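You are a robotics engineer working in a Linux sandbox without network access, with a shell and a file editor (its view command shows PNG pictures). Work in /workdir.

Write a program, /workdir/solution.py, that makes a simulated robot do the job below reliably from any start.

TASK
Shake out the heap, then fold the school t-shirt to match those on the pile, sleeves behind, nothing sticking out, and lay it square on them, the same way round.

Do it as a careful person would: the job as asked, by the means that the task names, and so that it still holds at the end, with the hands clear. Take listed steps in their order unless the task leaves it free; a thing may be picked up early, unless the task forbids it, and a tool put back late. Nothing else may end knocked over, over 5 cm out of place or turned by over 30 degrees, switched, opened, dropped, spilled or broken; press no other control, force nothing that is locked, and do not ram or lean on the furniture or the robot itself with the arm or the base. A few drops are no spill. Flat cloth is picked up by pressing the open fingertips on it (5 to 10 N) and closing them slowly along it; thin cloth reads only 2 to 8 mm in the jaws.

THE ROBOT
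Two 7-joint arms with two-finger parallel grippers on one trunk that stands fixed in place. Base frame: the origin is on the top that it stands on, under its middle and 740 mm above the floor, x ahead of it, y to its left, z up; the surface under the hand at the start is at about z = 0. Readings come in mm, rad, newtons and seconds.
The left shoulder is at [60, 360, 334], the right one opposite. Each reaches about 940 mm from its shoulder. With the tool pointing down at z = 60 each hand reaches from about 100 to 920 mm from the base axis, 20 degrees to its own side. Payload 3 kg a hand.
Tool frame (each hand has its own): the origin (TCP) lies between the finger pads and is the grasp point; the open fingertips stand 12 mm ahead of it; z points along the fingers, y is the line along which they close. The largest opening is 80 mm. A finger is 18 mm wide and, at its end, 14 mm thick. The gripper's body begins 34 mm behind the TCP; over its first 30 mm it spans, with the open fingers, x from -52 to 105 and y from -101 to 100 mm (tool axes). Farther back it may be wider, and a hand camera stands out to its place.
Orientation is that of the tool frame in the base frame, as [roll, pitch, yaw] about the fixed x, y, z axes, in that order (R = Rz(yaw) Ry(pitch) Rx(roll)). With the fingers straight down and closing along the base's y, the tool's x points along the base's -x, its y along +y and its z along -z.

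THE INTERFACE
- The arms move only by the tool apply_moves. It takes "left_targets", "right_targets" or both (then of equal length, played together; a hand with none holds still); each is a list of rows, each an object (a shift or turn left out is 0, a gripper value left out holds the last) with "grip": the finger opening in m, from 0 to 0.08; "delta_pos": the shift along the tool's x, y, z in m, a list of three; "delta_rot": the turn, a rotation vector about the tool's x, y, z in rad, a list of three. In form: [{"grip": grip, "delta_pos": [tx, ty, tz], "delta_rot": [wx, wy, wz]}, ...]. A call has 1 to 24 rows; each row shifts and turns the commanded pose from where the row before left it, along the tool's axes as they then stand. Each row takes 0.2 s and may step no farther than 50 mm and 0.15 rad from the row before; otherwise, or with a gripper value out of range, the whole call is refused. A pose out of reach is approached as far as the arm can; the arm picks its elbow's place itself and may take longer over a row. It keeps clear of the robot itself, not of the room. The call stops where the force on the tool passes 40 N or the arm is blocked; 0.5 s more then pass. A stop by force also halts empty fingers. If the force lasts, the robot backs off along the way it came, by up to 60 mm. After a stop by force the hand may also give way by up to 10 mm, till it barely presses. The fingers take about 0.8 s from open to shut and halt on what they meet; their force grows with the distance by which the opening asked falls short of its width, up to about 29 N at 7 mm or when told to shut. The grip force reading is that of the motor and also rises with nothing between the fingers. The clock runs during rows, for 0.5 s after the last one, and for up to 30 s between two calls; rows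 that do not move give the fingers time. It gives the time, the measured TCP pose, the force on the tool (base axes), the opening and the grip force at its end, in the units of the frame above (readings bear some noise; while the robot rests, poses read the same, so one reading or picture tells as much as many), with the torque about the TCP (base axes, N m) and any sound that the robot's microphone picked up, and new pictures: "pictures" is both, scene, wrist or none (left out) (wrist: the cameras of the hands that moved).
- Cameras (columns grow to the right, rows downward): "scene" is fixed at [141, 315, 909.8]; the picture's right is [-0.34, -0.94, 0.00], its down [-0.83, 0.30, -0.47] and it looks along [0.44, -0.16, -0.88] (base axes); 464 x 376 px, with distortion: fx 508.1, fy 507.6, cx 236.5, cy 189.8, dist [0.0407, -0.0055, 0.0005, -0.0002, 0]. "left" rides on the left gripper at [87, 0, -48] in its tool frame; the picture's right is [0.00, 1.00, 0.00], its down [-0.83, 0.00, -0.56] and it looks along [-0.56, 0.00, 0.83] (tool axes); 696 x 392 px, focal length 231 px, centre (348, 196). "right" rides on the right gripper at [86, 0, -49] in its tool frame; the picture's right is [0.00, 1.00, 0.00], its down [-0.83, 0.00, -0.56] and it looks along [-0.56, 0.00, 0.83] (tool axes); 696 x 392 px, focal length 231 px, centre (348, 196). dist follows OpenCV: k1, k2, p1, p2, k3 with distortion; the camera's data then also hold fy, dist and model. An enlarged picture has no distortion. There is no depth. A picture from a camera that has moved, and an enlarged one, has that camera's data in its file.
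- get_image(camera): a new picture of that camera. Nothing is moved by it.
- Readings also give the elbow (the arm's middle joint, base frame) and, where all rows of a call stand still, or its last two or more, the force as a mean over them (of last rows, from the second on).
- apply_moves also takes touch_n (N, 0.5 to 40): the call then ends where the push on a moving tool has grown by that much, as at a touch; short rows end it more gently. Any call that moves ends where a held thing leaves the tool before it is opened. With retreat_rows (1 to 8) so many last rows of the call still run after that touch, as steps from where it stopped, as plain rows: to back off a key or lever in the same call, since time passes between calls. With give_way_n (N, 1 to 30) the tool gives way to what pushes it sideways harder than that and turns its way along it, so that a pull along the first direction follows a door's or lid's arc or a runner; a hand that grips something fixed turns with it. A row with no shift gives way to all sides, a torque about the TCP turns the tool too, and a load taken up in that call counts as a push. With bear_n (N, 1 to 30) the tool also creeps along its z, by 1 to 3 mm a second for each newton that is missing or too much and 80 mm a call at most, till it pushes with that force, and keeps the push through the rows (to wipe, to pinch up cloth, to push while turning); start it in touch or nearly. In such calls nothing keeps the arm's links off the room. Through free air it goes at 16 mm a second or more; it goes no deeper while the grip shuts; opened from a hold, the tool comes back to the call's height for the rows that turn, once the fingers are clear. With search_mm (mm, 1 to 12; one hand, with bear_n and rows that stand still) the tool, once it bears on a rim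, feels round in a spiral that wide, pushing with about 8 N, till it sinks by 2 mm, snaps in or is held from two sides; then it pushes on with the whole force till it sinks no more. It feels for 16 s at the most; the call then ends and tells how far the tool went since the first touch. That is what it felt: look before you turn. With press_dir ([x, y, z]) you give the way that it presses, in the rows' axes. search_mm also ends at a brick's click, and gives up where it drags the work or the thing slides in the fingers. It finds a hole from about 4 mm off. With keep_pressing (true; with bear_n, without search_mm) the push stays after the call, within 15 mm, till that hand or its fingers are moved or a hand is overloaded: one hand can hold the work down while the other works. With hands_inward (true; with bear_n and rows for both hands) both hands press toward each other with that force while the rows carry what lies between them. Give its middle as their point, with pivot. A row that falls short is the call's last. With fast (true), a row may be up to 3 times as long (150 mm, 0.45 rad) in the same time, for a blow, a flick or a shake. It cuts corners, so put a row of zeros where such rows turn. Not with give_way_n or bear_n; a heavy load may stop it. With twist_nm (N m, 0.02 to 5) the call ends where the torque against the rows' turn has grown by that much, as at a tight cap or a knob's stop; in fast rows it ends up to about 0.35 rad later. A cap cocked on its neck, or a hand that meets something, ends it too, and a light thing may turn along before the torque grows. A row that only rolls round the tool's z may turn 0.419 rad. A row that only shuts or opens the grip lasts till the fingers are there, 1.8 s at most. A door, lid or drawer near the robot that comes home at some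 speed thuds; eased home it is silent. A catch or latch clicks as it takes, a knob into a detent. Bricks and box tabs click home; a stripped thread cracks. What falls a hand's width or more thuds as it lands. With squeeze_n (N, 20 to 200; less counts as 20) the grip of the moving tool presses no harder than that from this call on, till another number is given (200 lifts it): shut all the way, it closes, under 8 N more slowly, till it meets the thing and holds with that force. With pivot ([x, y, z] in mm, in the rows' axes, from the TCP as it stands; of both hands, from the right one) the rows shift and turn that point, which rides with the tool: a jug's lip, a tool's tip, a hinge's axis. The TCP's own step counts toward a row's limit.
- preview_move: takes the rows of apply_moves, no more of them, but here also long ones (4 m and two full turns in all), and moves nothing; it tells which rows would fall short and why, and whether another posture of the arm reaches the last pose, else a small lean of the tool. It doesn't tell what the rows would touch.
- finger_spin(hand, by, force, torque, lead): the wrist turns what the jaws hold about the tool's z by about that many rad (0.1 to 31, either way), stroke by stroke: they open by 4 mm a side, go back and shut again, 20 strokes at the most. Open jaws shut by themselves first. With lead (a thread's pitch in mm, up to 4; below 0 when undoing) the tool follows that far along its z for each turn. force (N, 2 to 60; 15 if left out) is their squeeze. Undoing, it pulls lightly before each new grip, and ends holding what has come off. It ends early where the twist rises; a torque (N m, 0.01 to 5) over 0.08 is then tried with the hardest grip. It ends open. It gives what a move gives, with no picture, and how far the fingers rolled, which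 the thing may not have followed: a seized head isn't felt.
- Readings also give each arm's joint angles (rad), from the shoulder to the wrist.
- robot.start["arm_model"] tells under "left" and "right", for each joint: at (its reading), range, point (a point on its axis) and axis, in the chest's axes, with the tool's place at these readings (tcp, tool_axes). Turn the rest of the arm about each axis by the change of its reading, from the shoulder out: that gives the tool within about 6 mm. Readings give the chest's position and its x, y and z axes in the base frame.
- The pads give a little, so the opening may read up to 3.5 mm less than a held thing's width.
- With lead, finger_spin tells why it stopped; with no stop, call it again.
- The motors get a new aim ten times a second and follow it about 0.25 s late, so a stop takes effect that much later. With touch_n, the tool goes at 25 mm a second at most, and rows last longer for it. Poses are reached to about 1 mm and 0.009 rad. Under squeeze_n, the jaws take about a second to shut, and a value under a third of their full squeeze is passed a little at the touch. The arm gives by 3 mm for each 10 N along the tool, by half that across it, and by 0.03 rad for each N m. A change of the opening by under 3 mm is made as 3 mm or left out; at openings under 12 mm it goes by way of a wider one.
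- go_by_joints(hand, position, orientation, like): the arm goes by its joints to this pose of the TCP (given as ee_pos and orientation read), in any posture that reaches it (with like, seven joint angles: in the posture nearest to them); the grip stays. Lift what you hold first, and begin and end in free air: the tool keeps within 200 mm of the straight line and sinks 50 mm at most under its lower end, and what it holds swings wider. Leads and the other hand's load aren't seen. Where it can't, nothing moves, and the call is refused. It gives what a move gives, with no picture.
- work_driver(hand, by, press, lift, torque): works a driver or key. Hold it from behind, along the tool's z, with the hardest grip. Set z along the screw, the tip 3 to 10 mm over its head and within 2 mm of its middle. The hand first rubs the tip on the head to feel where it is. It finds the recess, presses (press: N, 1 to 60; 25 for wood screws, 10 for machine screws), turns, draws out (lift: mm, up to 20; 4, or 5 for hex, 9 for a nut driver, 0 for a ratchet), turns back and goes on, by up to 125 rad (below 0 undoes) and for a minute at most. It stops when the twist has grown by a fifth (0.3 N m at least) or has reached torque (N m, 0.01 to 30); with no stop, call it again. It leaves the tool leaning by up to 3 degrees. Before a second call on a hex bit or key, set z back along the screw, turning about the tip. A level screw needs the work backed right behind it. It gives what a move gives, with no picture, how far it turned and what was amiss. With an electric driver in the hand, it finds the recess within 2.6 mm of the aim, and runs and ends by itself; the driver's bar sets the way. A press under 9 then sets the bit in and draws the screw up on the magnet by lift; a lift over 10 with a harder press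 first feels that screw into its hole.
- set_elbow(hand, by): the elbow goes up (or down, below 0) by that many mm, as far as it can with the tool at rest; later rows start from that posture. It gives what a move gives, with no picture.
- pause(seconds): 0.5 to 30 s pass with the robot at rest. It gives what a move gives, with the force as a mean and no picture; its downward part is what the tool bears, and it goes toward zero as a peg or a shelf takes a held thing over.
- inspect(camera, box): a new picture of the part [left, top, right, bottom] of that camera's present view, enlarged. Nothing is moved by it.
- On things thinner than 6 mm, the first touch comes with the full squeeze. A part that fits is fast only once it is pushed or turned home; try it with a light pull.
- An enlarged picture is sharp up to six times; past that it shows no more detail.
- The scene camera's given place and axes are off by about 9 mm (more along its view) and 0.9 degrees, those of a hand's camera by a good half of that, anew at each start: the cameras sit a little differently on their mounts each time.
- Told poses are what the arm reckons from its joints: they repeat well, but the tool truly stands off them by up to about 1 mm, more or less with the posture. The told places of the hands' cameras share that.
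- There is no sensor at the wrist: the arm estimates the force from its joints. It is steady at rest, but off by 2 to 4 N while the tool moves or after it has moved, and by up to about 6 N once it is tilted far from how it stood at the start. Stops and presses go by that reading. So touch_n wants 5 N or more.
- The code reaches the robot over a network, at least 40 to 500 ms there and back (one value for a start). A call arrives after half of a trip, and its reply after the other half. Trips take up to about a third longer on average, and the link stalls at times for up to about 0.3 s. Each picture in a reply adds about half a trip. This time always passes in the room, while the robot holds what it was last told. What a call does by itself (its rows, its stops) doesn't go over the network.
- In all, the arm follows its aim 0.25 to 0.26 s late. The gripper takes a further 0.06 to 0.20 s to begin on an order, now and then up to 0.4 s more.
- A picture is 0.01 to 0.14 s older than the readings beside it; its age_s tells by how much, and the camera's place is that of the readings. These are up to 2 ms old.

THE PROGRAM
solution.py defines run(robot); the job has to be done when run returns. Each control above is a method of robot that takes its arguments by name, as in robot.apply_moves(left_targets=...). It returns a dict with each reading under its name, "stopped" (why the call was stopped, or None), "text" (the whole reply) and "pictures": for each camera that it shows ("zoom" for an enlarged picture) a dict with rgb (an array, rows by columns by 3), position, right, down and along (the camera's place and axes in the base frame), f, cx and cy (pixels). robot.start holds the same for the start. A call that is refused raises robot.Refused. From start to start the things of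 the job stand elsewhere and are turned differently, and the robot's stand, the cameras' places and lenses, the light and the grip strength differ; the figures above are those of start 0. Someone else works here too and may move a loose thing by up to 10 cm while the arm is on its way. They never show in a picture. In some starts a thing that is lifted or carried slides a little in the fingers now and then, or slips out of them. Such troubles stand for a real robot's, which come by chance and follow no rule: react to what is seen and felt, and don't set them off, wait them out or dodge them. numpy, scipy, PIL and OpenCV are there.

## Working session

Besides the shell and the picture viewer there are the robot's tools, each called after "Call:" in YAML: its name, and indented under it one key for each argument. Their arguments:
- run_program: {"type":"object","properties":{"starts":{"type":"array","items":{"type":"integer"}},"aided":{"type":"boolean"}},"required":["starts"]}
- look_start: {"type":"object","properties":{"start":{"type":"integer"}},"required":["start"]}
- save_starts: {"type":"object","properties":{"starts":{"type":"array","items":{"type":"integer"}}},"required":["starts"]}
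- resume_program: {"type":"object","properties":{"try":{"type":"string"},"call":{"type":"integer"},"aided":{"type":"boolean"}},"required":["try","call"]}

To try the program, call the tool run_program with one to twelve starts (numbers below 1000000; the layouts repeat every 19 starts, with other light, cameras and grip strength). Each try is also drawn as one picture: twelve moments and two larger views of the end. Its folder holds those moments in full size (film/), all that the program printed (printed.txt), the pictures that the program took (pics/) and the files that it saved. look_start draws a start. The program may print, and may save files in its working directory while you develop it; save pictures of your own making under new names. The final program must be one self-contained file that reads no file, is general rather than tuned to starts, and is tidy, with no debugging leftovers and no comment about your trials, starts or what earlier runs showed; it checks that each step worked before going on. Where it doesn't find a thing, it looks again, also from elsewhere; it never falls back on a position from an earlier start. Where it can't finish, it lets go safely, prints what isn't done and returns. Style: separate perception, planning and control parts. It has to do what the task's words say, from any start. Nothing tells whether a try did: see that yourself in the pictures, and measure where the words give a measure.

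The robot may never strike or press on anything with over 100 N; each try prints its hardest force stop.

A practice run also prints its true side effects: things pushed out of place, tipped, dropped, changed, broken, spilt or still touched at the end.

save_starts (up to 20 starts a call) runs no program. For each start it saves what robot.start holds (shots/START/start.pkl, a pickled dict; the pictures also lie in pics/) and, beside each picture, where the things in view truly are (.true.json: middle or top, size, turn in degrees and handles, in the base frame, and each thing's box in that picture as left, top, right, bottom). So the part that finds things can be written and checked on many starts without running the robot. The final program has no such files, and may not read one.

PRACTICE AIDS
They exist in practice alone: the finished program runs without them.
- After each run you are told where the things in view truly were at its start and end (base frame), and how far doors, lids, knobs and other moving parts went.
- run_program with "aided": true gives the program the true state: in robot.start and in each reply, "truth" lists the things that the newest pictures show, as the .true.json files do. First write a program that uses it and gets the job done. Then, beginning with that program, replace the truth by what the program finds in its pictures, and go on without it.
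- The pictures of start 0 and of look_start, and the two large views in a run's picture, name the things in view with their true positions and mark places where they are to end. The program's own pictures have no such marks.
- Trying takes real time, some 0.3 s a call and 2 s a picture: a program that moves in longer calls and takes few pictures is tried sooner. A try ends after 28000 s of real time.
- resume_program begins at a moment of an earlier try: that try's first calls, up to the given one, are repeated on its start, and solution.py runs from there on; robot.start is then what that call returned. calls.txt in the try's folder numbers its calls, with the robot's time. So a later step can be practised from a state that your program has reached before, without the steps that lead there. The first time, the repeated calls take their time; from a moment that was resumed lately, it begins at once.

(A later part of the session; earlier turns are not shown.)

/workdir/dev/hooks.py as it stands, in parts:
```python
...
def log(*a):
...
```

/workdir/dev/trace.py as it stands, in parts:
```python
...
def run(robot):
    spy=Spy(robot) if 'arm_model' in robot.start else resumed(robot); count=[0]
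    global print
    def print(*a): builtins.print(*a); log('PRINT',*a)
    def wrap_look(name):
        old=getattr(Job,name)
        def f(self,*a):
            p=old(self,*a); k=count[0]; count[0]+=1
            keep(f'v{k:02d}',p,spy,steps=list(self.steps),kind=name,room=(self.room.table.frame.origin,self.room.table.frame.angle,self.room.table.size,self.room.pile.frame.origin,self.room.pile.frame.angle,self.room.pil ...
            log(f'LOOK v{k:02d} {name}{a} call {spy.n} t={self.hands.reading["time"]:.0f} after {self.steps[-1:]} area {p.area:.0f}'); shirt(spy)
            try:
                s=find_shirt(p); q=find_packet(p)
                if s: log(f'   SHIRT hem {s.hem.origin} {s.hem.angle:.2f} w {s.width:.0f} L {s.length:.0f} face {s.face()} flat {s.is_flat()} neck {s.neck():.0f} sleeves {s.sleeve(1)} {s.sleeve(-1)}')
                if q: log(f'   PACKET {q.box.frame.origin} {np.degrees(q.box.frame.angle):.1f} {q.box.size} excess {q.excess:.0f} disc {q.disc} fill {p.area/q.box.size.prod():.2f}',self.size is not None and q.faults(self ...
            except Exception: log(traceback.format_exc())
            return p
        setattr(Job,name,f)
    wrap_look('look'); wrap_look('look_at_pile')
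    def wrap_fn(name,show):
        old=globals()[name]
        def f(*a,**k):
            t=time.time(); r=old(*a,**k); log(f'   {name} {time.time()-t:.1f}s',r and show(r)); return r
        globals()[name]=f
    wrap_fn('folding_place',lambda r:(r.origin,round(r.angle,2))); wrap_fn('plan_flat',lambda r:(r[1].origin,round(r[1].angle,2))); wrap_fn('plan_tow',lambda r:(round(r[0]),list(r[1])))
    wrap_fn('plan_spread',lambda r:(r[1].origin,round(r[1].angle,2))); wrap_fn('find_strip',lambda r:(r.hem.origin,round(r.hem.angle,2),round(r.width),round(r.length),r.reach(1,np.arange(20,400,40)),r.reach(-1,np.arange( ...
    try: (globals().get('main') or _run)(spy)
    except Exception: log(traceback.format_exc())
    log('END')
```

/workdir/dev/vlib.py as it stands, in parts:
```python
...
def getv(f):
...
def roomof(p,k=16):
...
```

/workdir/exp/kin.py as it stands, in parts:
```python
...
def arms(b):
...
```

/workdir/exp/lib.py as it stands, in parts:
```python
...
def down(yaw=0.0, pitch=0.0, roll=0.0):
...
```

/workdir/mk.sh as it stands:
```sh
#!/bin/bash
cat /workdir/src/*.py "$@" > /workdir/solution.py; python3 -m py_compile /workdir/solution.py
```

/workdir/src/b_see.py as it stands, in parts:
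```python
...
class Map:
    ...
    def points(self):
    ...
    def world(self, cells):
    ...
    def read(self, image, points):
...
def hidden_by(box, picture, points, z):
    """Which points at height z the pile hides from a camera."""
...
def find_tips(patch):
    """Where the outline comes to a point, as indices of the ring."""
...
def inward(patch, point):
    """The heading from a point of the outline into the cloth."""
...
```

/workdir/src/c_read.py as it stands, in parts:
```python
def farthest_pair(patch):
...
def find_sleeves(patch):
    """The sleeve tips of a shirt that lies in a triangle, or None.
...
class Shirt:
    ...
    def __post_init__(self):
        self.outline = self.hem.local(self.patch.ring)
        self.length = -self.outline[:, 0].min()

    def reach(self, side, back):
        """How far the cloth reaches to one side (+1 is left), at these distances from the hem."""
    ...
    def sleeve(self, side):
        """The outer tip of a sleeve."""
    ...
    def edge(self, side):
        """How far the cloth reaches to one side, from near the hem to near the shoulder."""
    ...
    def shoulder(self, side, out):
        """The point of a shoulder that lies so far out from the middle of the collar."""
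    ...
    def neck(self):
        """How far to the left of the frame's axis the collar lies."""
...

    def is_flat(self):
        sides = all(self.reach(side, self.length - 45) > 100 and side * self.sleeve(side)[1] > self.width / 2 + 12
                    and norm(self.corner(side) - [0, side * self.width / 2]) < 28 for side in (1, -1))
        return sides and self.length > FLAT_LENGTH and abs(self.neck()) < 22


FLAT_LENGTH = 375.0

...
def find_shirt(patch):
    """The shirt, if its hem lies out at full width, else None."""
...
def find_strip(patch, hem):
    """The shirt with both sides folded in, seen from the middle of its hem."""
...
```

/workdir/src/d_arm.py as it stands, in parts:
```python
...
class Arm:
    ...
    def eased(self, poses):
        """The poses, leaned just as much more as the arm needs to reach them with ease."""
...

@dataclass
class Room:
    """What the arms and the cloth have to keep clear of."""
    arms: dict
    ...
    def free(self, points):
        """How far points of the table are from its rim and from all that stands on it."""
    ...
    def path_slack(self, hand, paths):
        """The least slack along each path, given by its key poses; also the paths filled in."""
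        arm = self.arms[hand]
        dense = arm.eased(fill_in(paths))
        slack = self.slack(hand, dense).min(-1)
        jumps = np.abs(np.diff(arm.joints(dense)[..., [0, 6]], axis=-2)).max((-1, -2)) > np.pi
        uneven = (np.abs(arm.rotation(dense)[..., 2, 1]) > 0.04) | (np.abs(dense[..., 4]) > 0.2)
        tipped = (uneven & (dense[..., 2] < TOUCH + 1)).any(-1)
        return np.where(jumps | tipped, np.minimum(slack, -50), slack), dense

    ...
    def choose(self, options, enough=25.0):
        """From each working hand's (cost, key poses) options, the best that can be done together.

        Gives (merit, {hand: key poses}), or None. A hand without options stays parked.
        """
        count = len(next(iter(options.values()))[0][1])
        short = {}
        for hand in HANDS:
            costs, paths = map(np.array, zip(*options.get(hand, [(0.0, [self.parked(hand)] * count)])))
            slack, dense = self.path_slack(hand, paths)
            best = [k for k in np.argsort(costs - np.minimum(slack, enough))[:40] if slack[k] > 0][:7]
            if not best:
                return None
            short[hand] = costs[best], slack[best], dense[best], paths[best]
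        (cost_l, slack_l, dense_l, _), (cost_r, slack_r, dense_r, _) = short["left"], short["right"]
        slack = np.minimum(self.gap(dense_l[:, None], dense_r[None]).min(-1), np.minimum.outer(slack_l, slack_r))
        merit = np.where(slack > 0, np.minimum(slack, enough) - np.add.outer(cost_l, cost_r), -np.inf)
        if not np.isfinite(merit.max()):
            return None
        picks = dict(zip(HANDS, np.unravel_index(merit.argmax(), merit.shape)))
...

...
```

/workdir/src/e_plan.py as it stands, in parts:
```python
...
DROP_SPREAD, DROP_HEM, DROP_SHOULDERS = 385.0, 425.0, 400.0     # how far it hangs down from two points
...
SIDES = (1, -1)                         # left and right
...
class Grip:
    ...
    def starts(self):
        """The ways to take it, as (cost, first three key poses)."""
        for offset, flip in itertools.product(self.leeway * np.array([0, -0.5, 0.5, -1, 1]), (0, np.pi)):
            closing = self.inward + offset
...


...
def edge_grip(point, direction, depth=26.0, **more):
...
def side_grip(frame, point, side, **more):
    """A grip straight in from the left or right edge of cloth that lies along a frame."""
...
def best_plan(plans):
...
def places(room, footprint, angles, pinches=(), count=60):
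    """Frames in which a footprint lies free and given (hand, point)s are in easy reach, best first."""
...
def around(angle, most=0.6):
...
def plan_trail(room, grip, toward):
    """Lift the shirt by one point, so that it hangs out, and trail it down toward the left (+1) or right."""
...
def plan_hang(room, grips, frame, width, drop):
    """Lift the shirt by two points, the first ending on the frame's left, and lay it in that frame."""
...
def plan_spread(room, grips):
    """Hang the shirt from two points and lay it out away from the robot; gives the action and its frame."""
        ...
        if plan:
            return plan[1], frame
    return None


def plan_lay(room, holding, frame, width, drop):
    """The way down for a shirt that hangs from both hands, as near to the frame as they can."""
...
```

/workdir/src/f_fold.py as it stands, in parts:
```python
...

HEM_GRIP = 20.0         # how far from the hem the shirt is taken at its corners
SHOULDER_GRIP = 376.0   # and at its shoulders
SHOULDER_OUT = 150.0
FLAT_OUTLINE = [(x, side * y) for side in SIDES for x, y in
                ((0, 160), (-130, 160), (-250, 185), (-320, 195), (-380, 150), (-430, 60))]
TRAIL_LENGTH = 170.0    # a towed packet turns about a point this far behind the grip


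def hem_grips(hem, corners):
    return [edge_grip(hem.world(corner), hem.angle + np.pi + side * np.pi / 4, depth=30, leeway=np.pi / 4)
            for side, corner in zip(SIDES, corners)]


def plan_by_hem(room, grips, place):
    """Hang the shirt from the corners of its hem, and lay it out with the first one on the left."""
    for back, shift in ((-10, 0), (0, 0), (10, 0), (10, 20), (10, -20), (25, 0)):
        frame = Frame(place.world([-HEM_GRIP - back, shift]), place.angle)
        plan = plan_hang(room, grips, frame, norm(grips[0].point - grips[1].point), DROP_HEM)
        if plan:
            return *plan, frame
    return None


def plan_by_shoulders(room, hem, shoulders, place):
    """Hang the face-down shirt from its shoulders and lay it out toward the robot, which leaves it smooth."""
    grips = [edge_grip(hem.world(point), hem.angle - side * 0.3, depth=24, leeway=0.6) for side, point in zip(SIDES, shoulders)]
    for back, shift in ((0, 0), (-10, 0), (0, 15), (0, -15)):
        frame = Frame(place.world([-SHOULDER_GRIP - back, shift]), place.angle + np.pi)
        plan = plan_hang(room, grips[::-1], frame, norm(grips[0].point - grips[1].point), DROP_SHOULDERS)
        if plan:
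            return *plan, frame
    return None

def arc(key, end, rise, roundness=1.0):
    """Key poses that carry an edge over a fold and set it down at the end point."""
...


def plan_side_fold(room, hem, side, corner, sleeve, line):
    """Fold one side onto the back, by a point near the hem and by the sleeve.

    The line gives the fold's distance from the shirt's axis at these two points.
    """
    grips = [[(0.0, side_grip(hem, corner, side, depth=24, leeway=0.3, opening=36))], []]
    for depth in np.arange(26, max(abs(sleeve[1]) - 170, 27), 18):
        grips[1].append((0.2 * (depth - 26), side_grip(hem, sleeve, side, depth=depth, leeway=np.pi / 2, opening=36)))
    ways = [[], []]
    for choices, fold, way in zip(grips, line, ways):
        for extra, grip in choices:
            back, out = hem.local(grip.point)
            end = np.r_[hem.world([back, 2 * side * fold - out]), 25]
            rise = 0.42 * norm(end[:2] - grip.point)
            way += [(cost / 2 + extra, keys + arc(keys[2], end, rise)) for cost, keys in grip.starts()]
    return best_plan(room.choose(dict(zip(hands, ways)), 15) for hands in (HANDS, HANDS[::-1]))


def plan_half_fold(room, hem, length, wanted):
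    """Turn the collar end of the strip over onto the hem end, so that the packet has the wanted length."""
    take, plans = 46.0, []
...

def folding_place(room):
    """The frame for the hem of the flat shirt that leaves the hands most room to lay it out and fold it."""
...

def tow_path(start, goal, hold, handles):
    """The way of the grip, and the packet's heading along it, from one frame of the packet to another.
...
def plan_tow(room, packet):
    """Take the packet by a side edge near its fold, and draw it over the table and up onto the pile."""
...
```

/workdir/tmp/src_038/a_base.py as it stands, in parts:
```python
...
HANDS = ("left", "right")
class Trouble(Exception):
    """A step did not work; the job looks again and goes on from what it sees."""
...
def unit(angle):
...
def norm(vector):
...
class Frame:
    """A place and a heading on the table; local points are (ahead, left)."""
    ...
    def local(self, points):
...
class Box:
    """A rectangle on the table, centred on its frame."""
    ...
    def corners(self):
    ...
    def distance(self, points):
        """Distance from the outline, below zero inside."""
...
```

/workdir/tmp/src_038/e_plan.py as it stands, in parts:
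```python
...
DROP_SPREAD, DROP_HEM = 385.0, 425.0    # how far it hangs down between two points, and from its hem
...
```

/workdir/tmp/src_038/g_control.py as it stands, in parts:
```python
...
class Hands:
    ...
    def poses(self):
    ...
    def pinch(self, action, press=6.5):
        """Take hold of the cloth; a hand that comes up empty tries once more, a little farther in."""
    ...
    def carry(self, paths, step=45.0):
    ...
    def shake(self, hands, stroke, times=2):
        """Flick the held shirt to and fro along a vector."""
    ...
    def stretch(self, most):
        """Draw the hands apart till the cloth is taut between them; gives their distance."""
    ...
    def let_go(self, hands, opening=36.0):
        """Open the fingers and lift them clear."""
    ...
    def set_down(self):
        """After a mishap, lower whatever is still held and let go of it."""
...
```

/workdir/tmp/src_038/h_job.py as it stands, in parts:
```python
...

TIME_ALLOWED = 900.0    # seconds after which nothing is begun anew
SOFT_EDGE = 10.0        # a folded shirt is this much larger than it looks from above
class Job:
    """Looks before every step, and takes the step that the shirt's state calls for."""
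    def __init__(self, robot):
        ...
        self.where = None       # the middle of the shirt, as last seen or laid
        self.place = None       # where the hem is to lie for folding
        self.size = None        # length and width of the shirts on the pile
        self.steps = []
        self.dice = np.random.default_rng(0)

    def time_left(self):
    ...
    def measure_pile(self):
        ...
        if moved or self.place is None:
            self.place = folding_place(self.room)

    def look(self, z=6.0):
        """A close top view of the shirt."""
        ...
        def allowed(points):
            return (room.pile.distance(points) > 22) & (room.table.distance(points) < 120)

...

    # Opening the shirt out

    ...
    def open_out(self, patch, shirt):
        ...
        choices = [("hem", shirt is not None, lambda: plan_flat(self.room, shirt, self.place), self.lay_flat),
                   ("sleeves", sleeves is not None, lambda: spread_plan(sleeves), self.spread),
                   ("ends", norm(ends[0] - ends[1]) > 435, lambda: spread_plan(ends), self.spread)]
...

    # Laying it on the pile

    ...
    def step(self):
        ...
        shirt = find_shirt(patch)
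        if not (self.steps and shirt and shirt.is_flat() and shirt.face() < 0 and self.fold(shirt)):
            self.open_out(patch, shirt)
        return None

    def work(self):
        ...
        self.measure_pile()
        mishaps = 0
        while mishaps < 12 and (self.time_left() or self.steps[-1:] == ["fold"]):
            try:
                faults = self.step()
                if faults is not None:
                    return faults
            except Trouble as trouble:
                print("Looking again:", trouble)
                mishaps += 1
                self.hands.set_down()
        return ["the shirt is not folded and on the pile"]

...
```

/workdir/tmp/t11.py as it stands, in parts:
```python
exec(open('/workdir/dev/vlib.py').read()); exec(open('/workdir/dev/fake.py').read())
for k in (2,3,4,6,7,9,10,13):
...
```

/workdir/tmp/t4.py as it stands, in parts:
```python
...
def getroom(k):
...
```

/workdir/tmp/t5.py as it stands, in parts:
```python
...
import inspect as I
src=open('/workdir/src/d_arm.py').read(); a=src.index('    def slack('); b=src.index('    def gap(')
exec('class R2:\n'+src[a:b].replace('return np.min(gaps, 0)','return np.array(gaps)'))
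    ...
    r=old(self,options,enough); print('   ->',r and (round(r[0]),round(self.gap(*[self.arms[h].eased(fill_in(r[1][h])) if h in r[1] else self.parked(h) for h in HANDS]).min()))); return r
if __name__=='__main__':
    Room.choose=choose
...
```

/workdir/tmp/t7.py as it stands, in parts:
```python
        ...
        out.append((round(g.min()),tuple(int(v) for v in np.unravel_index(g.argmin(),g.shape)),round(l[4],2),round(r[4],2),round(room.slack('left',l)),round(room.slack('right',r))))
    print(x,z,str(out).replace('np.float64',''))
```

```bash
cd /workdir; python3 - <<'E'
def sub(f,a,b,n=1):
    s=open(f).read(); assert s.count(a)>=1,(f,a); open(f,'w').write(s.replace(a,b,n))
sub('src/e_plan.py','''        for offset, flip in itertools.product(self.leeway * np.array([0, -0.5, 0.5, -1, 1]), (0, np.pi)):''',
'''        offsets = np.linspace(-self.leeway, self.leeway, 2 * int(np.ceil(self.leeway / 0.27)) + 1)
        for offset, flip in itertools.product(offsets, (0, np.pi)):''')
s=open('src/f_fold.py').read()
a=s.index('def plan_side_fold'); b=s.index('def plan_half_fold')
s=s[:a]+'''def plan_side_fold(room, hem, side, corner, sleeve, line):
    """Fold one side onto the back, by a point near the hem and by the top edge of the sleeve.

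    The line gives the fold's distance from the shirt's axis at these two points.
    """
    grips = [side_grip(hem, corner, side, depth=24, leeway=0.5, opening=36),
             edge_grip(hem.world(sleeve), hem.angle - side * 0.4, depth=22, leeway=0.8, opening=36)]
    ways = []
    for grip, fold in zip(grips, line):
        back, out = hem.local(grip.point)
        end = np.r_[hem.world([back, 2 * side * fold - out]), 25]
        ways.append([(cost / 2, keys + arc(keys[2], end, 0.42 * norm(end[:2] - grip.point))) for cost, keys in grip.starts()])
    return best_plan(room.choose(dict(zip(hands, ways)), 15) for hands in (HANDS, HANDS[::-1]))


'''+s[b:]
open('src/f_fold.py','w').write(s)
E
cat > tmp/t6.py <<'E'
exec(open('/workdir/tmp/t4.py').read().split("if __name__")[0])
k=int(sys.argv[1]); room=getroom(k); print(k)
src=Frame(np.array([620.,10]),0.)
for ang in eval(sys.argv[2]):
  print('angle',ang,'(rows: collar x; cols: collar y)',list(eval(sys.argv[4])))
  for x in eval(sys.argv[3]):
    row=f'{x:4d} '
    for y in eval(sys.argv[4]):
        hem=Frame(np.array([x,y])+430*unit(ang),ang); sh=[(-380, side * 150) for side in SIDES]
        ps=[plan_side_fold(room, hem, side, (-20, side * 156), (-372, side * 183), (90, 90)) for side in SIDES]+[plan_half_fold(room, hem, 425, 220),plan_by_shoulders(room, src, sh, hem),plan_by_hem(room, hem_grips(hem, [(0, side * 156) for side in SIDES]), hem),plan_by_shoulders(room, hem, sh, hem)]
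        row+=''.join(c if p else '.' for c,p in zip('LRHSMP',ps))+f'{room.free(hem.world(FLAT_OUTLINE)).min():4.0f} | '
    print(row,flush=True)
E
(python3 tmp/t6.py 4 '(-0.15,0,0.15,0.3)' '(130,160,180)' '(-20,10,30,50,70)' > tmp/o1 2>&1 & python3 tmp/t6.py 2 '(-0.15,0,0.15,0.3)' '(130,160,180)' '(-20,10,30,50,70)' > tmp/o2 2>&1; wait); cat tmp/o1 tmp/o2
```

```text
4
angle -0.15 (rows: collar x; cols: collar y) [-20, 10, 30, 50, 70]
 130 L.HSM. -53 | L.HSMP -25 | LRHSM.  -6 | LRHSM.  11 | LRHS..  23 | 
 160 L.HSM. -63 | L.HSM. -35 | LRHSMP -16 | LRHSM.   3 | LRHSM.  22 | 
 180 ..HS.. -70 | ..HS.. -42 | ..HS.P -23 | .RHS.P  -4 | .RHS..  15 | 
angle 0 (rows: collar x; cols: collar y) [-20, 10, 30, 50, 70]
 130 L.HSM. -40 | L.HSM. -11 | LRHSM.   7 | LRHSM.  26 | LR.S..  45 | 
 160 L.HSM. -50 | L.HSM. -22 | LRHSM.  -3 | LRHSM.  16 | LRHSM.  35 | 
 180 L.HSM. -48 | L.HSMP -28 | L.HSMP  -9 | LRHSM.  10 | LRHSM.  29 | 
angle 0.15 (rows: collar x; cols: collar y) [-20, 10, 30, 50, 70]
 130 L.HSM. -21 | LRHSM.   7 | LRHSM.  26 | LR.SM.  45 | LR.SM.  64 | 
 160 L.HSM. -31 | L.HSMP  -2 | LRHSM.  18 | LRHSM.  38 | LR.SM.  41 | 
 180 L.HS.. -34 | L.HS.P  -6 | L.HS..  13 | L.HS..  21 | L..S..  21 | 
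angle 0.3 (rows: collar x; cols: collar y) [-20, 10, 30, 50, 70]
 130 L.HSMP  -4 | LRHSM.  24 | LR.SM.  43 | .R.SM.  54 | .R.SM.  42 | 
 160 L.HS.. -15 | LRHS..  14 | LRHS..  32 | LR.S..  32 | LR.S..  32 | 
 180 L.HS.. -21 | L.HS.P   7 | L.HS..  12 | L..S..  12 | L..S..  12 | 
2
angle -0.15 (rows: collar x; cols: collar y) [-20, 10, 30, 50, 70]
 130 L.H.M. -48 | LRH.MP -19 | LRH.M.  -1 | LRH...  15 | LRH...  34 | 
 160 L.H... -45 | L.H..P -27 | LRH..P  -8 | LR....  12 | LR....  31 | 
 180 ..H... -52 | ..H..P -23 | ..H..P  -3 | .RH..P  15 | .RH...  15 | 
angle 0 (rows: collar x; cols: collar y) [-20, 10, 30, 50, 70]
 130 L.H.M. -42 | L.H.M. -13 | LRH.M.   6 | LRH.M.  26 | LR....  45 | 
 160 L.H.M. -36 | L.H.MP  -7 | L.H.M.  13 | LRH.M.  32 | LRH.M.  52 | 
 180 ...... -31 | ..H..P  -2 | ..H..P  17 | ..H...  31 | ..H...  32 | 
angle 0.15 (rows: collar x; cols: collar y) [-20, 10, 30, 50, 70]
 130 L.H.M. -18 | L.H.M.  11 | LRH.M.  30 | LR..M.  50 | LR..M.  63 | 
 160 L..... -12 | L.H..P  18 | L.H...  33 | LR....  33 | LR....  33 | 
 180 L.....  -7 | L.H..P  13 | L.H...  13 | L.H...  13 | L.....  13 | 
angle 0.3 (rows: collar x; cols: collar y) [-20, 10, 30, 50, 70]
 130 L.H.MP   9 | LRH.M.  39 | LR..M.  54 | .R..M.  54 | .R..M.  42 | 
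 160 L.....  16 | L.H...  24 | L.H...  24 | L.....  25 | L.....  25 | 
 180 L.....   4 | L.H...   4 | L.H...   4 | L.....   5 | L.....   5 | 
```

```bash
cd /workdir; python3 - <<'E'
def sub(f,a,b,n=1):
    s=open(f).read(); assert s.count(a)>=1,(f,a); open(f,'w').write(s.replace(a,b,n))
sub('src/d_arm.py','(np.abs(dense[..., 4]) > 0.2)','(np.abs(dense[..., 4]) > 0.3)')
sub('src/d_arm.py','[..., 2, 1]) > 0.04)','[..., 2, 1]) > 0.05)')
s=open('src/f_fold.py').read()
a=s.index('HEM_GRIP ='); b=s.index('def arc(')
s=s[:a]+'''HEM_GRIP = 20.0         # how far from the hem the shirt is taken at its corners
SHOULDER_GRIP = 376.0   # and at its shoulders
SHOULDER_OUTS = (152, 132, 112)
TRAIL_LENGTH = 170.0    # a towed packet turns about a point this far behind the grip


def plan_by_hem(room, shirt, place, order=1):
    """Hang the shirt from the corners of its hem and lay it out; order -1 turns it over."""
    grips = [edge_grip(shirt.hem.world(shirt.corner(side)), shirt.hem.angle + np.pi + side * np.pi / 4, depth=30, leeway=np.pi / 4)
             for side in SIDES[::order]]
    for back, shift in ((0, 0), (10, 0), (10, 20), (10, -20), (25, 0)):
        frame = Frame(place.world([-HEM_GRIP - back, shift]), place.angle)
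        plan = plan_hang(room, grips, frame, norm(grips[0].point - grips[1].point), DROP_HEM)
        if plan:
            return plan[0] - back, plan[1], frame
    return None


def plan_by_shoulders(room, shirt, place):
    """Hang the face-down shirt from its shoulders and lay it out toward the robot, which leaves it smooth."""
    for out, back in itertools.product(SHOULDER_OUTS, (0, -12)):
        grips = [edge_grip(shirt.hem.world(shirt.shoulder(side, out)), shirt.hem.angle - side * 0.3, depth=23, leeway=0.9)
                 for side in SIDES[::-1]]
        frame = Frame(place.world([-SHOULDER_GRIP - 0.45 * (150 - out) - back, 0]), place.angle + np.pi)
        plan = plan_hang(room, grips, frame, norm(grips[0].point - grips[1].point), DROP_SHOULDERS)
        if plan:
            return plan[0] + back + out - SHOULDER_OUTS[0], plan[1], frame
    return None


'''+s[b:]
a=s.index('def plan_side_fold'); b=s.index('def plan_half_fold')
s=s[:a]+'''def plan_side_fold(room, shirt, side, line):
    """Fold one side onto the back, by a point near the hem and by the top edge of the sleeve.

    The line gives the fold's distance from the shirt's axis at these two points.
    """
    hem, corner = shirt.hem, shirt.corner(side)
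    back = HEM_GRIP - min(corner[0], 0)
    sleeve = shirt.shoulder(side, np.clip(side * shirt.sleeve(side)[1] - 14, 150, 185))
    grips = [side_grip(hem, (-back, side * max(shirt.reach(side, back + 6), abs(corner[1]))), side, depth=24, leeway=0.5, opening=36),
             edge_grip(hem.world(sleeve), hem.angle - side * 0.4, depth=22, leeway=0.8, opening=36)]
    ways = []
    for grip, fold in zip(grips, line):
        back, out = hem.local(grip.point)
        end = np.r_[hem.world([back, 2 * side * fold - out]), 25]
        ways.append([(cost / 2, keys + arc(keys[2], end, 0.42 * norm(end[:2] - grip.point))) for cost, keys in grip.starts()])
    return best_plan(room.choose(dict(zip(hands, ways)), 15) for hands in (HANDS, HANDS[::-1]))


'''+s[b:]
a=s.index('def folding_place'); b=s.index('def tow_path')
s=s[:a]+'''def best_place(room, planners):
    """The frame for the hem of the flat shirt that suits all these plans best."""
    pinches = [("left", (0, 135)), ("right", (0, -135)), ("left", (-378, 78)), ("right", (-378, -78))]
    rated = []
    for hem in places(room, FLAT_SHIRT[::25], around(0.0, 0.3), pinches, count=50):
        shirt = Shirt(None, hem, FLAT_WIDTH)
        merits = [plan[0] for plan in itertools.takewhile(bool, (planner(shirt) for planner in planners))]
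        if len(merits) == len(planners):
            rated.append((min(merits) + 0.1 * sum(merits) - 10 * abs(hem.angle) + min(room.free(hem.world(FLAT_SHIRT)).min(), 20) / 2, hem))
        if len(rated) == 10:
            break
    if not rated:
        raise Trouble("no room on the table to lay the shirt out")
    return best_plan(rated)[1]


def working_places(room):
    """Where the shirt is laid by its hem, with its shoulders in reach, and where it is folded."""
    rough = best_place(room, [lambda shirt: plan_by_hem(room, shirt, shirt.hem), lambda shirt: plan_by_shoulders(room, shirt, shirt.hem)])
    return rough, best_place(room, [lambda shirt: plan_side_fold(room, shirt, -1, (90, 90)),
                                    lambda shirt: plan_side_fold(room, shirt, 1, (90, 90)),
                                    lambda shirt: plan_half_fold(room, shirt.hem, shirt.length, 220),
                                    lambda shirt: plan_by_shoulders(room, Shirt(None, rough, FLAT_WIDTH), shirt.hem)])


'''+s[b:]
open('src/f_fold.py','w').write(s)
sub('src/c_read.py','''@dataclass
class Shirt:
    """A shirt seen from its hem: the frame lies in the middle of the hem and points away from the collar."""''','''FLAT_WIDTH = 314.0
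HALF_SHIRT = np.array([(0, 0), (0, 157), (-255, 157), (-262, 195), (-325, 215), (-385, 160), (-428, 62), (-418, 0)], float)
FLAT_SHIRT = np.concatenate([np.linspace(a, b, 50) * [1, side] for side in (1, -1) for a, b in zip(HALF_SHIRT, HALF_SHIRT[1:])])


@dataclass
class Shirt:
    """A shirt seen from its hem: the frame lies in the middle of the hem and points away from the collar.

    Without a patch it is a shirt as it would lie flat there, to plan ahead with.
    """''')
sub('src/c_read.py','self.outline = self.hem.local(self.patch.ring)','self.outline = self.hem.local(self.patch.ring) if self.patch else FLAT_SHIRT')
E
cat > tmp/t4.py <<'E'
exec(open('/workdir/dev/vlib.py').read())
import re,sys
def getroom(k):
    return roomof(getv(f'/workdir/runs/038_start{k}/v01.pkl'),k)
if __name__=='__main__':
  for k in map(int,sys.argv[1:]) if sys.argv[1:] else (0,2,3,4,5,6,7,8,9,10,12,13):
    room=getroom(k); t=time.time()
    try: R,P=working_places(room)
    except Trouble as e: print(k,e); continue
    out=f"{k} rim {room.table.corners()[:,0].max():.0f} rough {R.origin} {R.angle:.2f} place {P.origin} {P.angle:.2f} free {room.free(P.world(FLAT_SHIRT)).min():.0f} t{time.time()-t:.1f}"
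    S=Shirt(None,P,314)
    sf=[plan_side_fold(room,S,s,(90,90)) for s in SIDES]; hf=plan_half_fold(room,P,425,220)
    sh=plan_by_shoulders(room,Shirt(None,R,314),P); sh2=plan_by_shoulders(room,S,P)
    out+=f" folds {[round(x[0]) for x in sf+[hf,sh]]} {sh2 and round(sh2[0])} half {hf[1]['left'][3][:2]}->{hf[1]['left'][-2][:2]}"
    end=(hf[1]['left'][-2][:2]+hf[1]['right'][-2][:2])/2
    tw=plan_tow(room,Box(Frame(end+unit(P.angle)*(55-110),P.angle),np.array([220,190.])))
    out+=f" tow {tw and (round(tw[0]),list(tw[1]),room.arms[list(tw[1])[0]].eased(list(tw[1].values())[0][-2]))}"
    print(out.replace('array','').replace('np.float64',''),flush=True)
E
(python3 tmp/t4.py 0 2 3 4 5 6 > tmp/o1 2>&1 & python3 tmp/t4.py 7 8 9 10 12 13 > tmp/o2 2>&1; wait); cat tmp/o1 tmp/o2
```

```text
0 rim 725 rough [591.7  -0. ] 0.00 place [591.7  -0. ] 0.00 free 118 t4.5 folds [15, 15, 25, 5] 5 half [212.7  78. ]->[572.7  78. ] tow (8, ['right'], ([ 243.7, -516.4,   77. ,   -0.1,    0.3]))
2 rim 662 rough [558.8  82.6] 0.15 place [573.8  22.4] -0.15 free 29 t9.4 folds [11, 15, -2, -1] None half [171.2 162.1]->[527.2 108.3] tow (-1, ['right'], ([ 240.2, -359. ,   77. ,   -0.2,    0.6]))
3 rim 670 rough [531.7  15. ] 0.00 place [591.7  60. ] 0.00 free 37 t6.7 folds [14, 15, -3, -1] -8 half [172.7 138. ]->[532.7 138. ] tow (18, ['right'], ([ 248.5, -390.8,   77. ,    0.3,    0.6]))
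4 rim 670 rough [516.7  15. ] 0.00 place [573.8   7.4] -0.15 free 23 t8.1 folds [15, 15, -3, 1] -34 half [171.2 147.1]->[527.2  93.3] tow (5, ['left'], ([ 264. , -374.7,   77. ,    3.5,    0. ]))
5 rim 715 rough [606.7  -0. ] 0.00 place [606.7  -0. ] 0.00 free 45 t4.5 folds [15, 15, 17, 21] 21 half [207.7  78. ]->[567.7  78. ] tow (7, ['left'], ([ 278.8, -443.9,   77. ,    3.1,   -0.3]))
6 rim 713 rough [576.7  -0. ] 0.00 place [576.7  -0. ] 0.00 free 84 t4.5 folds [15, 15, 19, 6] 6 half [197.7  78. ]->[557.7  78. ] tow (13, ['right'], ([ 307.7, -475.4,   77. ,    0.2,    0.2]))
7 rim 685 rough [516.7  15. ] 0.00 place [573.8  -7.6] -0.15 free 39 t5.7 folds [15, 15, -2, 1] -10 half [171.2 132.1]->[527.2  78.3] tow (9, ['right'], ([ 255.2, -391.6,   77. ,    0.1,    0.5]))
8 rim 668 rough [531.7  -0. ] 0.00 place [576.7 -30. ] 0.00 free 71 t5.1 folds [15, 15, 8, 2] 8 half [157.7  48. ]->[517.7  48. ] tow (16, ['right'], ([ 280.1, -575.1,   77. ,    0.5,    0. ]))
9 rim 725 rough [591.7  -0. ] 0.00 place [591.7  -0. ] 0.00 free 32 t4.5 folds [15, 15, 25, 4] 4 half [212.7  78. ]->[572.7  78. ] tow (10, ['left'], ([ 274.4, -431.6,   77. ,    3.1,   -0.2]))
10 rim 715 rough [588.8  82.6] 0.15 place [588.8  82.6] 0.15 free 25 t4.7 folds [15, 13, 15, 11] 11 half [182.7 100.1]->[538.6 153.9] tow (11, ['right'], ([ 258.4, -384.6,   77. ,   -0.1,    0.5]))
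12 rim 670 rough [531.7  -0. ] 0.00 place [546.7  30. ] 0.00 free 82 t5.0 folds [7, 7, 3, 2] 3 half [167.7 108. ]->[527.7 108. ] tow (6, ['right'], ([ 230.5, -547.2,   77. ,   -0.2,    0.3]))
13 rim 675 rough [528.8  67.6] 0.15 place [591.7  45. ] 0.00 free 46 t6.2 folds [15, 15, 4, 0] 3 half [172.7 123. ]->[532.7 123. ] tow (-3, ['right'], ([ 224.3, -395.6,   77. ,   -0.2,    0.7]))
```

```bash
cd /workdir; python3 - <<'E'
def sub(f,a,b,n=1):
    s=open(f).read(); assert s.count(a)>=1,(f,a); open(f,'w').write(s.replace(a,b,n))
sub('src/d_arm.py','''            slack, dense = self.path_slack(hand, paths)
''','''            slack, dense = self.path_slack(hand, paths)
            costs = costs + 60 * np.abs(dense[..., 4] * (dense[..., 2] < 24)).max(-1)
''')
f='src/h_job.py'
sub(f,'''        self.place = None       # where the hem is to lie for folding
''','''        self.rough = None       # where the hem is to lie when the shirt is first laid out
        self.place = None       # and where for folding
''')
sub(f,'self.place = folding_place(self.room)','self.rough, self.place = working_places(self.room)')
sub(f,'''            return (room.pile.distance(points) > 22) & (room.table.distance(points) < 120)''','''            return ~hidden_by(room.pile, picture, points, z) & (room.table.distance(points) < 120)''')
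s=open(f).read()
a=s.index('    # Opening the shirt out'); b=s.index('    # Laying it on the pile')
s=s[:a]+'''    @contextlib.contextmanager
    def guarded(self):
        """If a step goes wrong, say so and let go, ready to look again."""
        try:
            yield
        except Trouble as trouble:
            print("Looking again:", trouble)
            self.mishaps += 1
            self.hands.set_down()

    # Opening the shirt out

    def shake_out(self, patch, choices=()):
        """Lift the shirt by one end, shake it out and trail it down on the table.

        The choices, tried first, are a point to take and the side on which it is to end.
        """
        points = np.r_[patch.ring[find_tips(patch)], patch.ring[::40]]
        merit = norm(points - patch.centre) + self.dice.uniform(0, min(40 * self.steps.count("shake"), 150), len(points))
        choices = [*choices, *((point, -1) for point in points[np.argsort(-merit)][:12])]
        plans = (plan_trail(self.room, edge_grip(point, inward(patch, point)), toward) for point, toward in choices)
        plan = next(filter(None, plans), None)
        if plan is None:
            raise Trouble("the shirt lies out of reach")
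        (hand, keys), = plan[1].items()
        self.steps.append("shake")
        self.hands.pinch(plan[1])
        self.hands.carry({hand: keys[3:5]})
        self.hands.shake([hand], [0, 0, -110], 3)
        self.hands.carry({hand: keys[5:6]})
        self.hands.carry({hand: keys[6:7]})
        self.where = (keys[5, :2] + keys[6, :2]) / 2
        self.hands.let_go([hand])

    def lay(self, ways, frame):
        self.hands.carry({hand: keys[-4:-3] for hand, keys in ways.items()})
        self.hands.carry({hand: keys[-3:-1] for hand, keys in ways.items()})
        self.where = frame.world([-180, 0])
        self.hands.let_go(HANDS)

    def spread(self, action, frame):
        """Hang the shirt from two points, pull it taut and lay it out."""
        self.hands.pinch(action)
        self.hands.carry({hand: keys[3:7] for hand, keys in action.items()})
        width = self.hands.stretch(570) - 28
        self.lay(plan_lay(self.room, self.hands.poses(), frame, width, DROP_SPREAD), frame)

    def lay_flat(self, action, frame):
        """Hang the shirt from its hem or its shoulders and lay it out."""
        self.hands.pinch(action)
        self.hands.carry({hand: keys[3:7] for hand, keys in action.items()})
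        self.lay(action, frame)

    def open_out(self, patch, shirt):
        """Take the best step that brings the shirt nearer to lying flat and face down."""
        room, face = self.room, shirt.face() if shirt else 0

        def by_points(points):
            return plan_spread(room, [edge_grip(point, inward(patch, point)) for point in points])

        def by_hem():
            orders = (-face,) if shirt.length > FLAT_LENGTH else SIDES
            return best_plan(plan_by_hem(room, shirt, self.rough, order) for order in orders)

        sleeves, ends = find_sleeves(patch), farthest_pair(patch)
        choices = [("shoulders", face < 0 and shirt.shows_shoulders(), lambda: plan_by_shoulders(room, shirt, self.place), self.lay_flat),
                   ("hem", shirt is not None, by_hem, self.lay_flat),
                   ("sleeves", not shirt and sleeves is not None, lambda: by_points(sleeves), self.spread),
                   ("ends", not shirt and norm(ends[0] - ends[1]) > 435, lambda: by_points(ends), self.spread)]
        for name, suits, planner, step in choices:
            if suits and self.steps and self.steps[-3:] != [name] * 3 and (plan := planner()):
                self.steps.append(name)
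                return step(*plan[1:])
        crosswise = [(shirt.hem.world(shirt.sleeve(side)), -side * face) for side in SIDES] if face else []
        return self.shake_out(patch, crosswise)

    # Folding

    def turn_over(self, plan, step=45.0):
        """Carry the cloth over a fold."""
        if plan is None:
            raise Trouble("no room for the fold")
        with self.guarded():
            self.hands.pinch(plan[1])
            self.hands.carry({hand: keys[3:-1] for hand, keys in plan[1].items()}, step)
            self.hands.let_go(plan[1])

    def fold_line(self, shirt, side):
        """How far from the shirt's axis a side is to be folded, at the hem and at the shoulder."""
        half, other = self.size[1] / 2 - 5, shirt.edge(-side)
        if other.max() > half + 40:
            return half + side * np.array([0, 0.7 * shirt.neck()])
        return np.clip(self.size[1] - 5 - np.array([other[:3].mean(), other[-4:].mean()]), half - 14, half + 14)

    def can_fold(self, shirt):
        return (all(plan_side_fold(self.room, shirt, side, self.fold_line(shirt, side)) for side in SIDES)
                and plan_half_fold(self.room, shirt.hem, shirt.length, self.size[0]))

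    def fold_sides(self, shirt):
        """Fold one side after the other onto the back; gives the strip."""
        half = self.size[1] / 2
        for _ in range(5):
            edges = {side: shirt.edge(side) for side in SIDES}
            unfolded = [side for side in SIDES if edges[side].min() > half + 40]
            if any(np.abs(edges[side] - half).max() > 30 for side in SIDES if side not in unfolded):
                break
            if not unfolded:
                return find_strip(shirt.patch, shirt.hem)
            side = max(unfolded, key=lambda side: edges[side].max())
            self.turn_over(plan_side_fold(self.room, shirt, side, self.fold_line(shirt, side)))
            shirt = Shirt(self.look(8), shirt.hem, shirt.width)
        raise Trouble("a side did not fold straight")

    def fold(self, shirt):
        """Fold the flat shirt into a packet."""
        self.steps.append("fold")
        strip = self.fold_sides(shirt)
        if abs(strip.width - self.size[1]) > 25 or np.abs(strip.outline[:, 1]).max() > strip.width / 2 + 20:
            raise Trouble("the sides did not fold straight")
        self.turn_over(plan_half_fold(self.room, strip.hem, strip.length, self.size[0]))
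        self.where = strip.hem.world([-110, 0])

'''+s[b:]
open(f,'w').write(s)
sub(f,'''        if not (self.steps and shirt and shirt.is_flat() and shirt.face() < 0 and self.fold(shirt)):
            self.open_out(patch, shirt)
        return None''','''        if self.steps and shirt and shirt.face() < 0 and shirt.is_flat(2 * self.steps.count("shoulders")) and self.can_fold(shirt):
            return self.fold(shirt)
        return self.open_out(patch, shirt)''')
sub(f,'''        mishaps = 0
        while mishaps < 12 and (self.time_left() or self.steps[-1:] == ["fold"]):
            try:
                faults = self.step()
                if faults is not None:
                    return faults
            except Trouble as trouble:
                print("Looking again:", trouble)
                mishaps += 1
                self.hands.set_down()
''','''        while self.mishaps < 15 and (self.time_left() or self.steps[-1:] == ["fold"]):
            with self.guarded():
                faults = self.step()
                if faults is not None:
                    return faults
''')
sub(f,"        self.steps = []\n","        self.steps, self.mishaps = [], 0\n")
sub(f,'TIME_ALLOWED = 900.0','TIME_ALLOWED = 520.0')
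sub('src/e_plan.py','return plan[1], frame\n    return None\n\n\ndef plan_lay','return *plan, frame\n    return None\n\n\ndef plan_lay')
s=open('src/c_read.py').read()
a=s.index('    def is_flat(self)'); b=s.index('FLAT_LENGTH = 375.0')
s=s[:a]+'''    def shows_shoulders(self):
        return self.length > FLAT_LENGTH and all(self.shoulder(side, 130)[0] < 70 - self.length for side in SIDES)

    def is_flat(self, leniency):
        """Whether it lies at its full size, with both corners of the hem and both sleeves out."""
        short = [420 - self.length, 307 - self.width, abs(self.neck()) - 13]
        for side in SIDES:
            short += [norm(self.corner(side) - [0, side * self.width / 2]) - 15, 178 - side * self.sleeve(side)[1]]
        return self.shows_shoulders() and max(short) < leniency


'''+s[b:]
open('src/c_read.py','w').write(s)
sub('dev/trace.py',"flat {s.is_flat()}","flat {s.is_flat(0)} corners {[round(norm(s.corner(q)-[0,q*s.width/2])) for q in SIDES]}")
sub('dev/trace.py',"wrap_fn('folding_place',lambda r:(r.origin,round(r.angle,2))); wrap_fn('plan_flat',lambda r:(r[1].origin,round(r[1].angle,2)));","wrap_fn('working_places',lambda r:[(q.origin,round(q.angle,2)) for q in r]);")
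sub('dev/trace.py',"wrap_fn('plan_spread',lambda r:(r[1].origin,round(r[1].angle,2)))","wrap_fn('plan_spread',lambda r:(r[2].origin,round(r[2].angle,2)))")
sub('dev/trace.py',"    try: (globals()","""    for nm in ('lay_flat','spread'):
        def mk(old,nm):
            def f(self,a,fr): log('   STEP',self.steps[-1],fr.origin,round(fr.angle,2),{h:np.round(self.room.arms[h].eased(k[2]),2) for h,k in a.items()}); return old(self,a,fr)
            return f
        setattr(Job,nm,mk(getattr(Job,nm),nm))
    old_line=Job.fold_line
    def fl(self,s,side): r=old_line(self,s,side); log('   LINE',side,r,'edges',s.edge(1),s.edge(-1)); return r
    Job.fold_line=fl
    try: (globals()""")
E
(python3 tmp/t4.py 0 2 3 4 5 6 > tmp/o1 2>&1 & python3 tmp/t4.py 7 8 9 10 12 13 > tmp/o2 2>&1; wait); cat tmp/o1 tmp/o2
cat > tmp/t7.py <<'E'
exec(open('/workdir/dev/vlib.py').read())
class R: pass
for f in sorted(glob.glob('/workdir/runs/038_start*/v0[2-9].pkl'))[int(sys.argv[1])::2]:
    p=getv(f); k=int(p.name.split('_')[1].split('/')[0])
    if k not in (2,3,4,9,12,13): continue
    room=roomof(p,k); s=find_shirt(p)
    job=Job.__new__(Job); job.room=room; job.steps=['x']; job.size=np.array([223,187.]); job.dice=np.random.default_rng(0)
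    job.rough=Frame(np.array([590.,20]),0.); job.place=Frame(np.array([590.,45]),0.)
    out=[]
    job.spread=job.lay_flat=lambda *a: None; job.shake_out=lambda p,c: job.steps.append(f'shake{len(c)}')
    t=time.time()
    if s and s.face()<0 and s.is_flat(0) and job.can_fold(s): job.steps.append('FOLD')
    else: job.open_out(p,s)
    print(p.name,round(p.area),s and (round(s.width),round(s.length),s.face(),s.shows_shoulders(),s.is_flat(0)),job.steps[-1],round(time.time()-t,1))
E
(python3 tmp/t7.py 0 > tmp/o1 2>&1 & python3 tmp/t7.py 1 > tmp/o2 2>&1; wait); cat tmp/o1 tmp/o2 | sort
```

```text
0 rim 725 rough [621.7  -0. ] 0.00 place [591.7  -0. ] 0.00 free 118 t4.4 folds [15, 15, 25, 21] -4 half [212.7  78. ]->[572.7  78. ] tow (8, ['right'], ([ 243.7, -516.4,   77. ,   -0.1,    0.3]))
2 rim 662 rough [535.4 134.4] 0.30 place [535.4 134.4] 0.30 free 15 t9.8 folds [2, 1, 5, -17] -17 half [131.2  91. ]->[475.1 197.4] tow (1, ['right'], ([ 240.2, -359. ,   77. ,   -0.2,    0.6]))
3 rim 670 rough [576.7  30. ] 0.00 place [591.7  60. ] 0.00 free 37 t6.5 folds [14, 15, -10, -15] -22 half [172.7 138. ]->[532.7 138. ] tow (18, ['right'], ([ 248.5, -390.8,   77. ,    0.3,    0.6]))
4 rim 670 rough [591.7  45. ] 0.00 place [573.8   7.4] -0.15 free 23 t8.1 folds [15, 15, -12, -17] -47 half [171.2 147.1]->[527.2  93.3] tow (5, ['left'], ([ 264. , -374.7,   77. ,    3.5,    0. ]))
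5 rim 715 rough [606.7  -0. ] 0.00 place [606.7  -0. ] 0.00 free 45 t4.6 folds [15, 15, 17, 14] 14 half [207.7  78. ]->[567.7  78. ] tow (7, ['left'], ([ 278.8, -443.9,   77. ,    3.1,   -0.3]))
6 rim 713 rough [606.7  -0. ] 0.00 place [576.7  -0. ] 0.00 free 84 t4.5 folds [15, 15, 19, 16] -8 half [197.7  78. ]->[557.7  78. ] tow (13, ['right'], ([ 307.7, -475.4,   77. ,    0.2,    0.2]))
7 rim 685 rough [573.8  67.6] 0.15 place [573.8  67.6] 0.15 free 10 t5.6 folds [15, 11, 14, -5] -5 half [147.9  82.1]->[503.8 135.9] tow (15, ['right'], ([ 255.2, -391.6,   77. ,    0.1,    0.5]))
8 rim 668 rough [576.7  30. ] 0.00 place [561.7  -0. ] 0.00 free 86 t5.3 folds [15, 15, 5, -3] -15 half [162.7  78. ]->[522.7  78. ] tow (17, ['right'], ([ 280.1, -575.1,   77. ,    0.5,    0. ]))
9 rim 725 rough [621.7  -0. ] 0.00 place [591.7  -0. ] 0.00 free 32 t4.4 folds [15, 15, 25, 14] -4 half [212.7  78. ]->[572.7  78. ] tow (10, ['left'], ([ 274.4, -431.6,   77. ,    3.1,   -0.2]))
10 rim 715 rough [588.8  82.6] 0.15 place [588.8  82.6] 0.15 free 25 t4.5 folds [15, 13, 15, -2] -2 half [182.7 100.1]->[538.6 153.9] tow (11, ['right'], ([ 258.4, -384.6,   77. ,   -0.1,    0.5]))
12 rim 670 rough [576.7  30. ] 0.00 place [561.7  -0. ] 0.00 free 93 t4.8 folds [3, 7, 2, -3] -15 half [162.7  78. ]->[522.7  78. ] tow (5, ['right'], ([ 230.5, -547.2,   77. ,   -0.2,    0.3]))
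13 rim 675 rough [591.7  45. ] 0.00 place [591.7  45. ] 0.00 free 46 t6.1 folds [15, 15, 2, -11] -11 half [172.7 123. ]->[532.7 123. ] tow (-3, ['right'], ([ 224.3, -395.6,   77. ,   -0.2,    0.7]))
038_12/v02 66650 None ends 0.1
038_12/v03 96111 None sleeves 0.1
038_12/v04 100776 (310, 297, 0, np.False_, np.False_) hem 0.1
038_12/v05 127551 (308, 434, -1, True, np.False_) shoulders 0.2
038_12/v06 133026 (313, 433, -1, True, np.False_) shoulders 0.1
038_12/v07 138690 (313, 435, -1, True, np.True_) FOLD 0.2
038_12/v08 138948 (313, 436, -1, True, np.True_) FOLD 0.2
038_13/v02 55348 None ends 0.1
038_13/v03 112720 (319, 351, 1, np.False_, np.False_) hem 0.1
038_13/v04 85332 None sleeves 0.1
038_13/v05 99090 (298, 363, 0, np.False_, np.False_) hem 0.2
038_13/v06 57715 None ends 0.1
038_2/v02 58513 None ends 0.1
038_2/v03 57156 None shake0 0.5
038_2/v04 63274 None shake0 0.3
038_2/v05 61052 None ends 0.2
038_2/v06 78433 None sleeves 0.1
038_3/v02 49682 None ends 0.1
038_3/v03 103189 (315, 323, 0, np.False_, np.False_) hem 0.1
038_3/v04 102388 (312, 314, 0, np.False_, np.False_) hem 0.1
038_3/v05 123688 (309, 397, 1, True, np.False_) shake2 0.1
038_3/v06 122642 (306, 399, 1, True, np.False_) shake2 0.1
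038_3/v07 134883 (316, 428, 1, True, np.False_) shake2 0.1
038_4/v02 57568 None ends 0.1
038_4/v03 102726 (321, 354, 0, np.False_, np.False_) shake0 0.3
038_4/v04 84766 None sleeves 0.1
038_4/v05 103941 (322, 310, 0, np.False_, np.False_) hem 0.1
038_4/v06 104363 (312, 315, 0, np.False_, np.False_) hem 0.1
038_4/v07 100671 (304, 310, 0, np.False_, np.False_) hem 0.1
038_4/v08 119537 (298, 378, 1, True, np.False_) shake2 0.1
038_4/v09 137951 (316, 430, 1, True, np.False_) shake2 0.1
038_9/v02 52416 None ends 0.1
038_9/v03 94143 None sleeves 0.1
038_9/v04 109304 (313, 320, -1, np.False_, np.False_) hem 0.2
038_9/v05 87334 (297, 292, 0, np.False_, np.False_) hem 0.1
038_9/v06 131346 (301, 436, -1, True, np.False_) shoulders 0.1
038_9/v07 126546 (296, 424, -1, True, np.False_) shoulders 0.1
038_9/v08 143743 (315, 436, -1, True, np.True_) FOLD 0.2
```

```bash
cd /workdir; python3 - <<'E'
def sub(f,a,b,n=1):
    s=open(f).read(); assert s.count(a)>=1,(f,a); open(f,'w').write(s.replace(a,b,n))
f='src/h_job.py'
sub(f,'''        sleeves, ends = find_sleeves(patch), farthest_pair(patch)
''','''        sleeves, ends = find_sleeves(patch), farthest_pair(patch)
        if shirt:
            sleeves = None if shirt.length > FLAT_LENGTH else shirt.hem.world([shirt.sleeve(side) for side in SIDES])
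''')
sub(f,'("sleeves", not shirt and sleeves is not None,','("sleeves", sleeves is not None,')
E
./mk.sh dev/hooks.py dev/trace.py; python3 -c "import ast;ast.parse(open('solution.py').read())"; cat dev/fake.py | head -50
```

```text
# kinematic stand-in for offline checks of planning and control
class Fake:
    class Refused(Exception): pass
    def __init__(s,k=16):
        s.start=pickle.load(open(f'/workdir/shots/{k}/start.pkl','rb')); s.r=dict(s.start); s.r['text']=''; s.A={h:Arm(s.start,h) for h in HANDS}
    def apply_moves(s,**kw):
        r=dict(s.r)
        for h in HANDS:
            rows=kw.get(h+'_targets')
            if rows is None: continue
            assert 1<=len(rows)<=24
            p=np.array(r[h+'_ee_pos'],float); R=Rotation.from_euler('xyz',r[h+'_orientation']).as_matrix(); m=3 if kw.get('fast') else 1
            for row in rows:
                d=np.array(row.get('delta_pos',[0,0,0])); w=np.array(row.get('delta_rot',[0,0,0.])); assert norm(d)<=.05*m and norm(w)<=.15*m,(d,w)
                p=p+R@d*1000; R=R@Rotation.from_rotvec(w).as_matrix()
                if 'grip' in row: r[h+'_grip_width']=max(3,row['grip']*1000)
            r[h+'_ee_pos']=list(p); r[h+'_orientation']=list(Rotation.from_matrix(R).as_euler('xyz')); r[h+'_joint angles']=[0]*7
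        r['time']+=0.5+0.2*max(len(kw.get(h+'_targets',[])) for h in HANDS); s.r=r; return r
```

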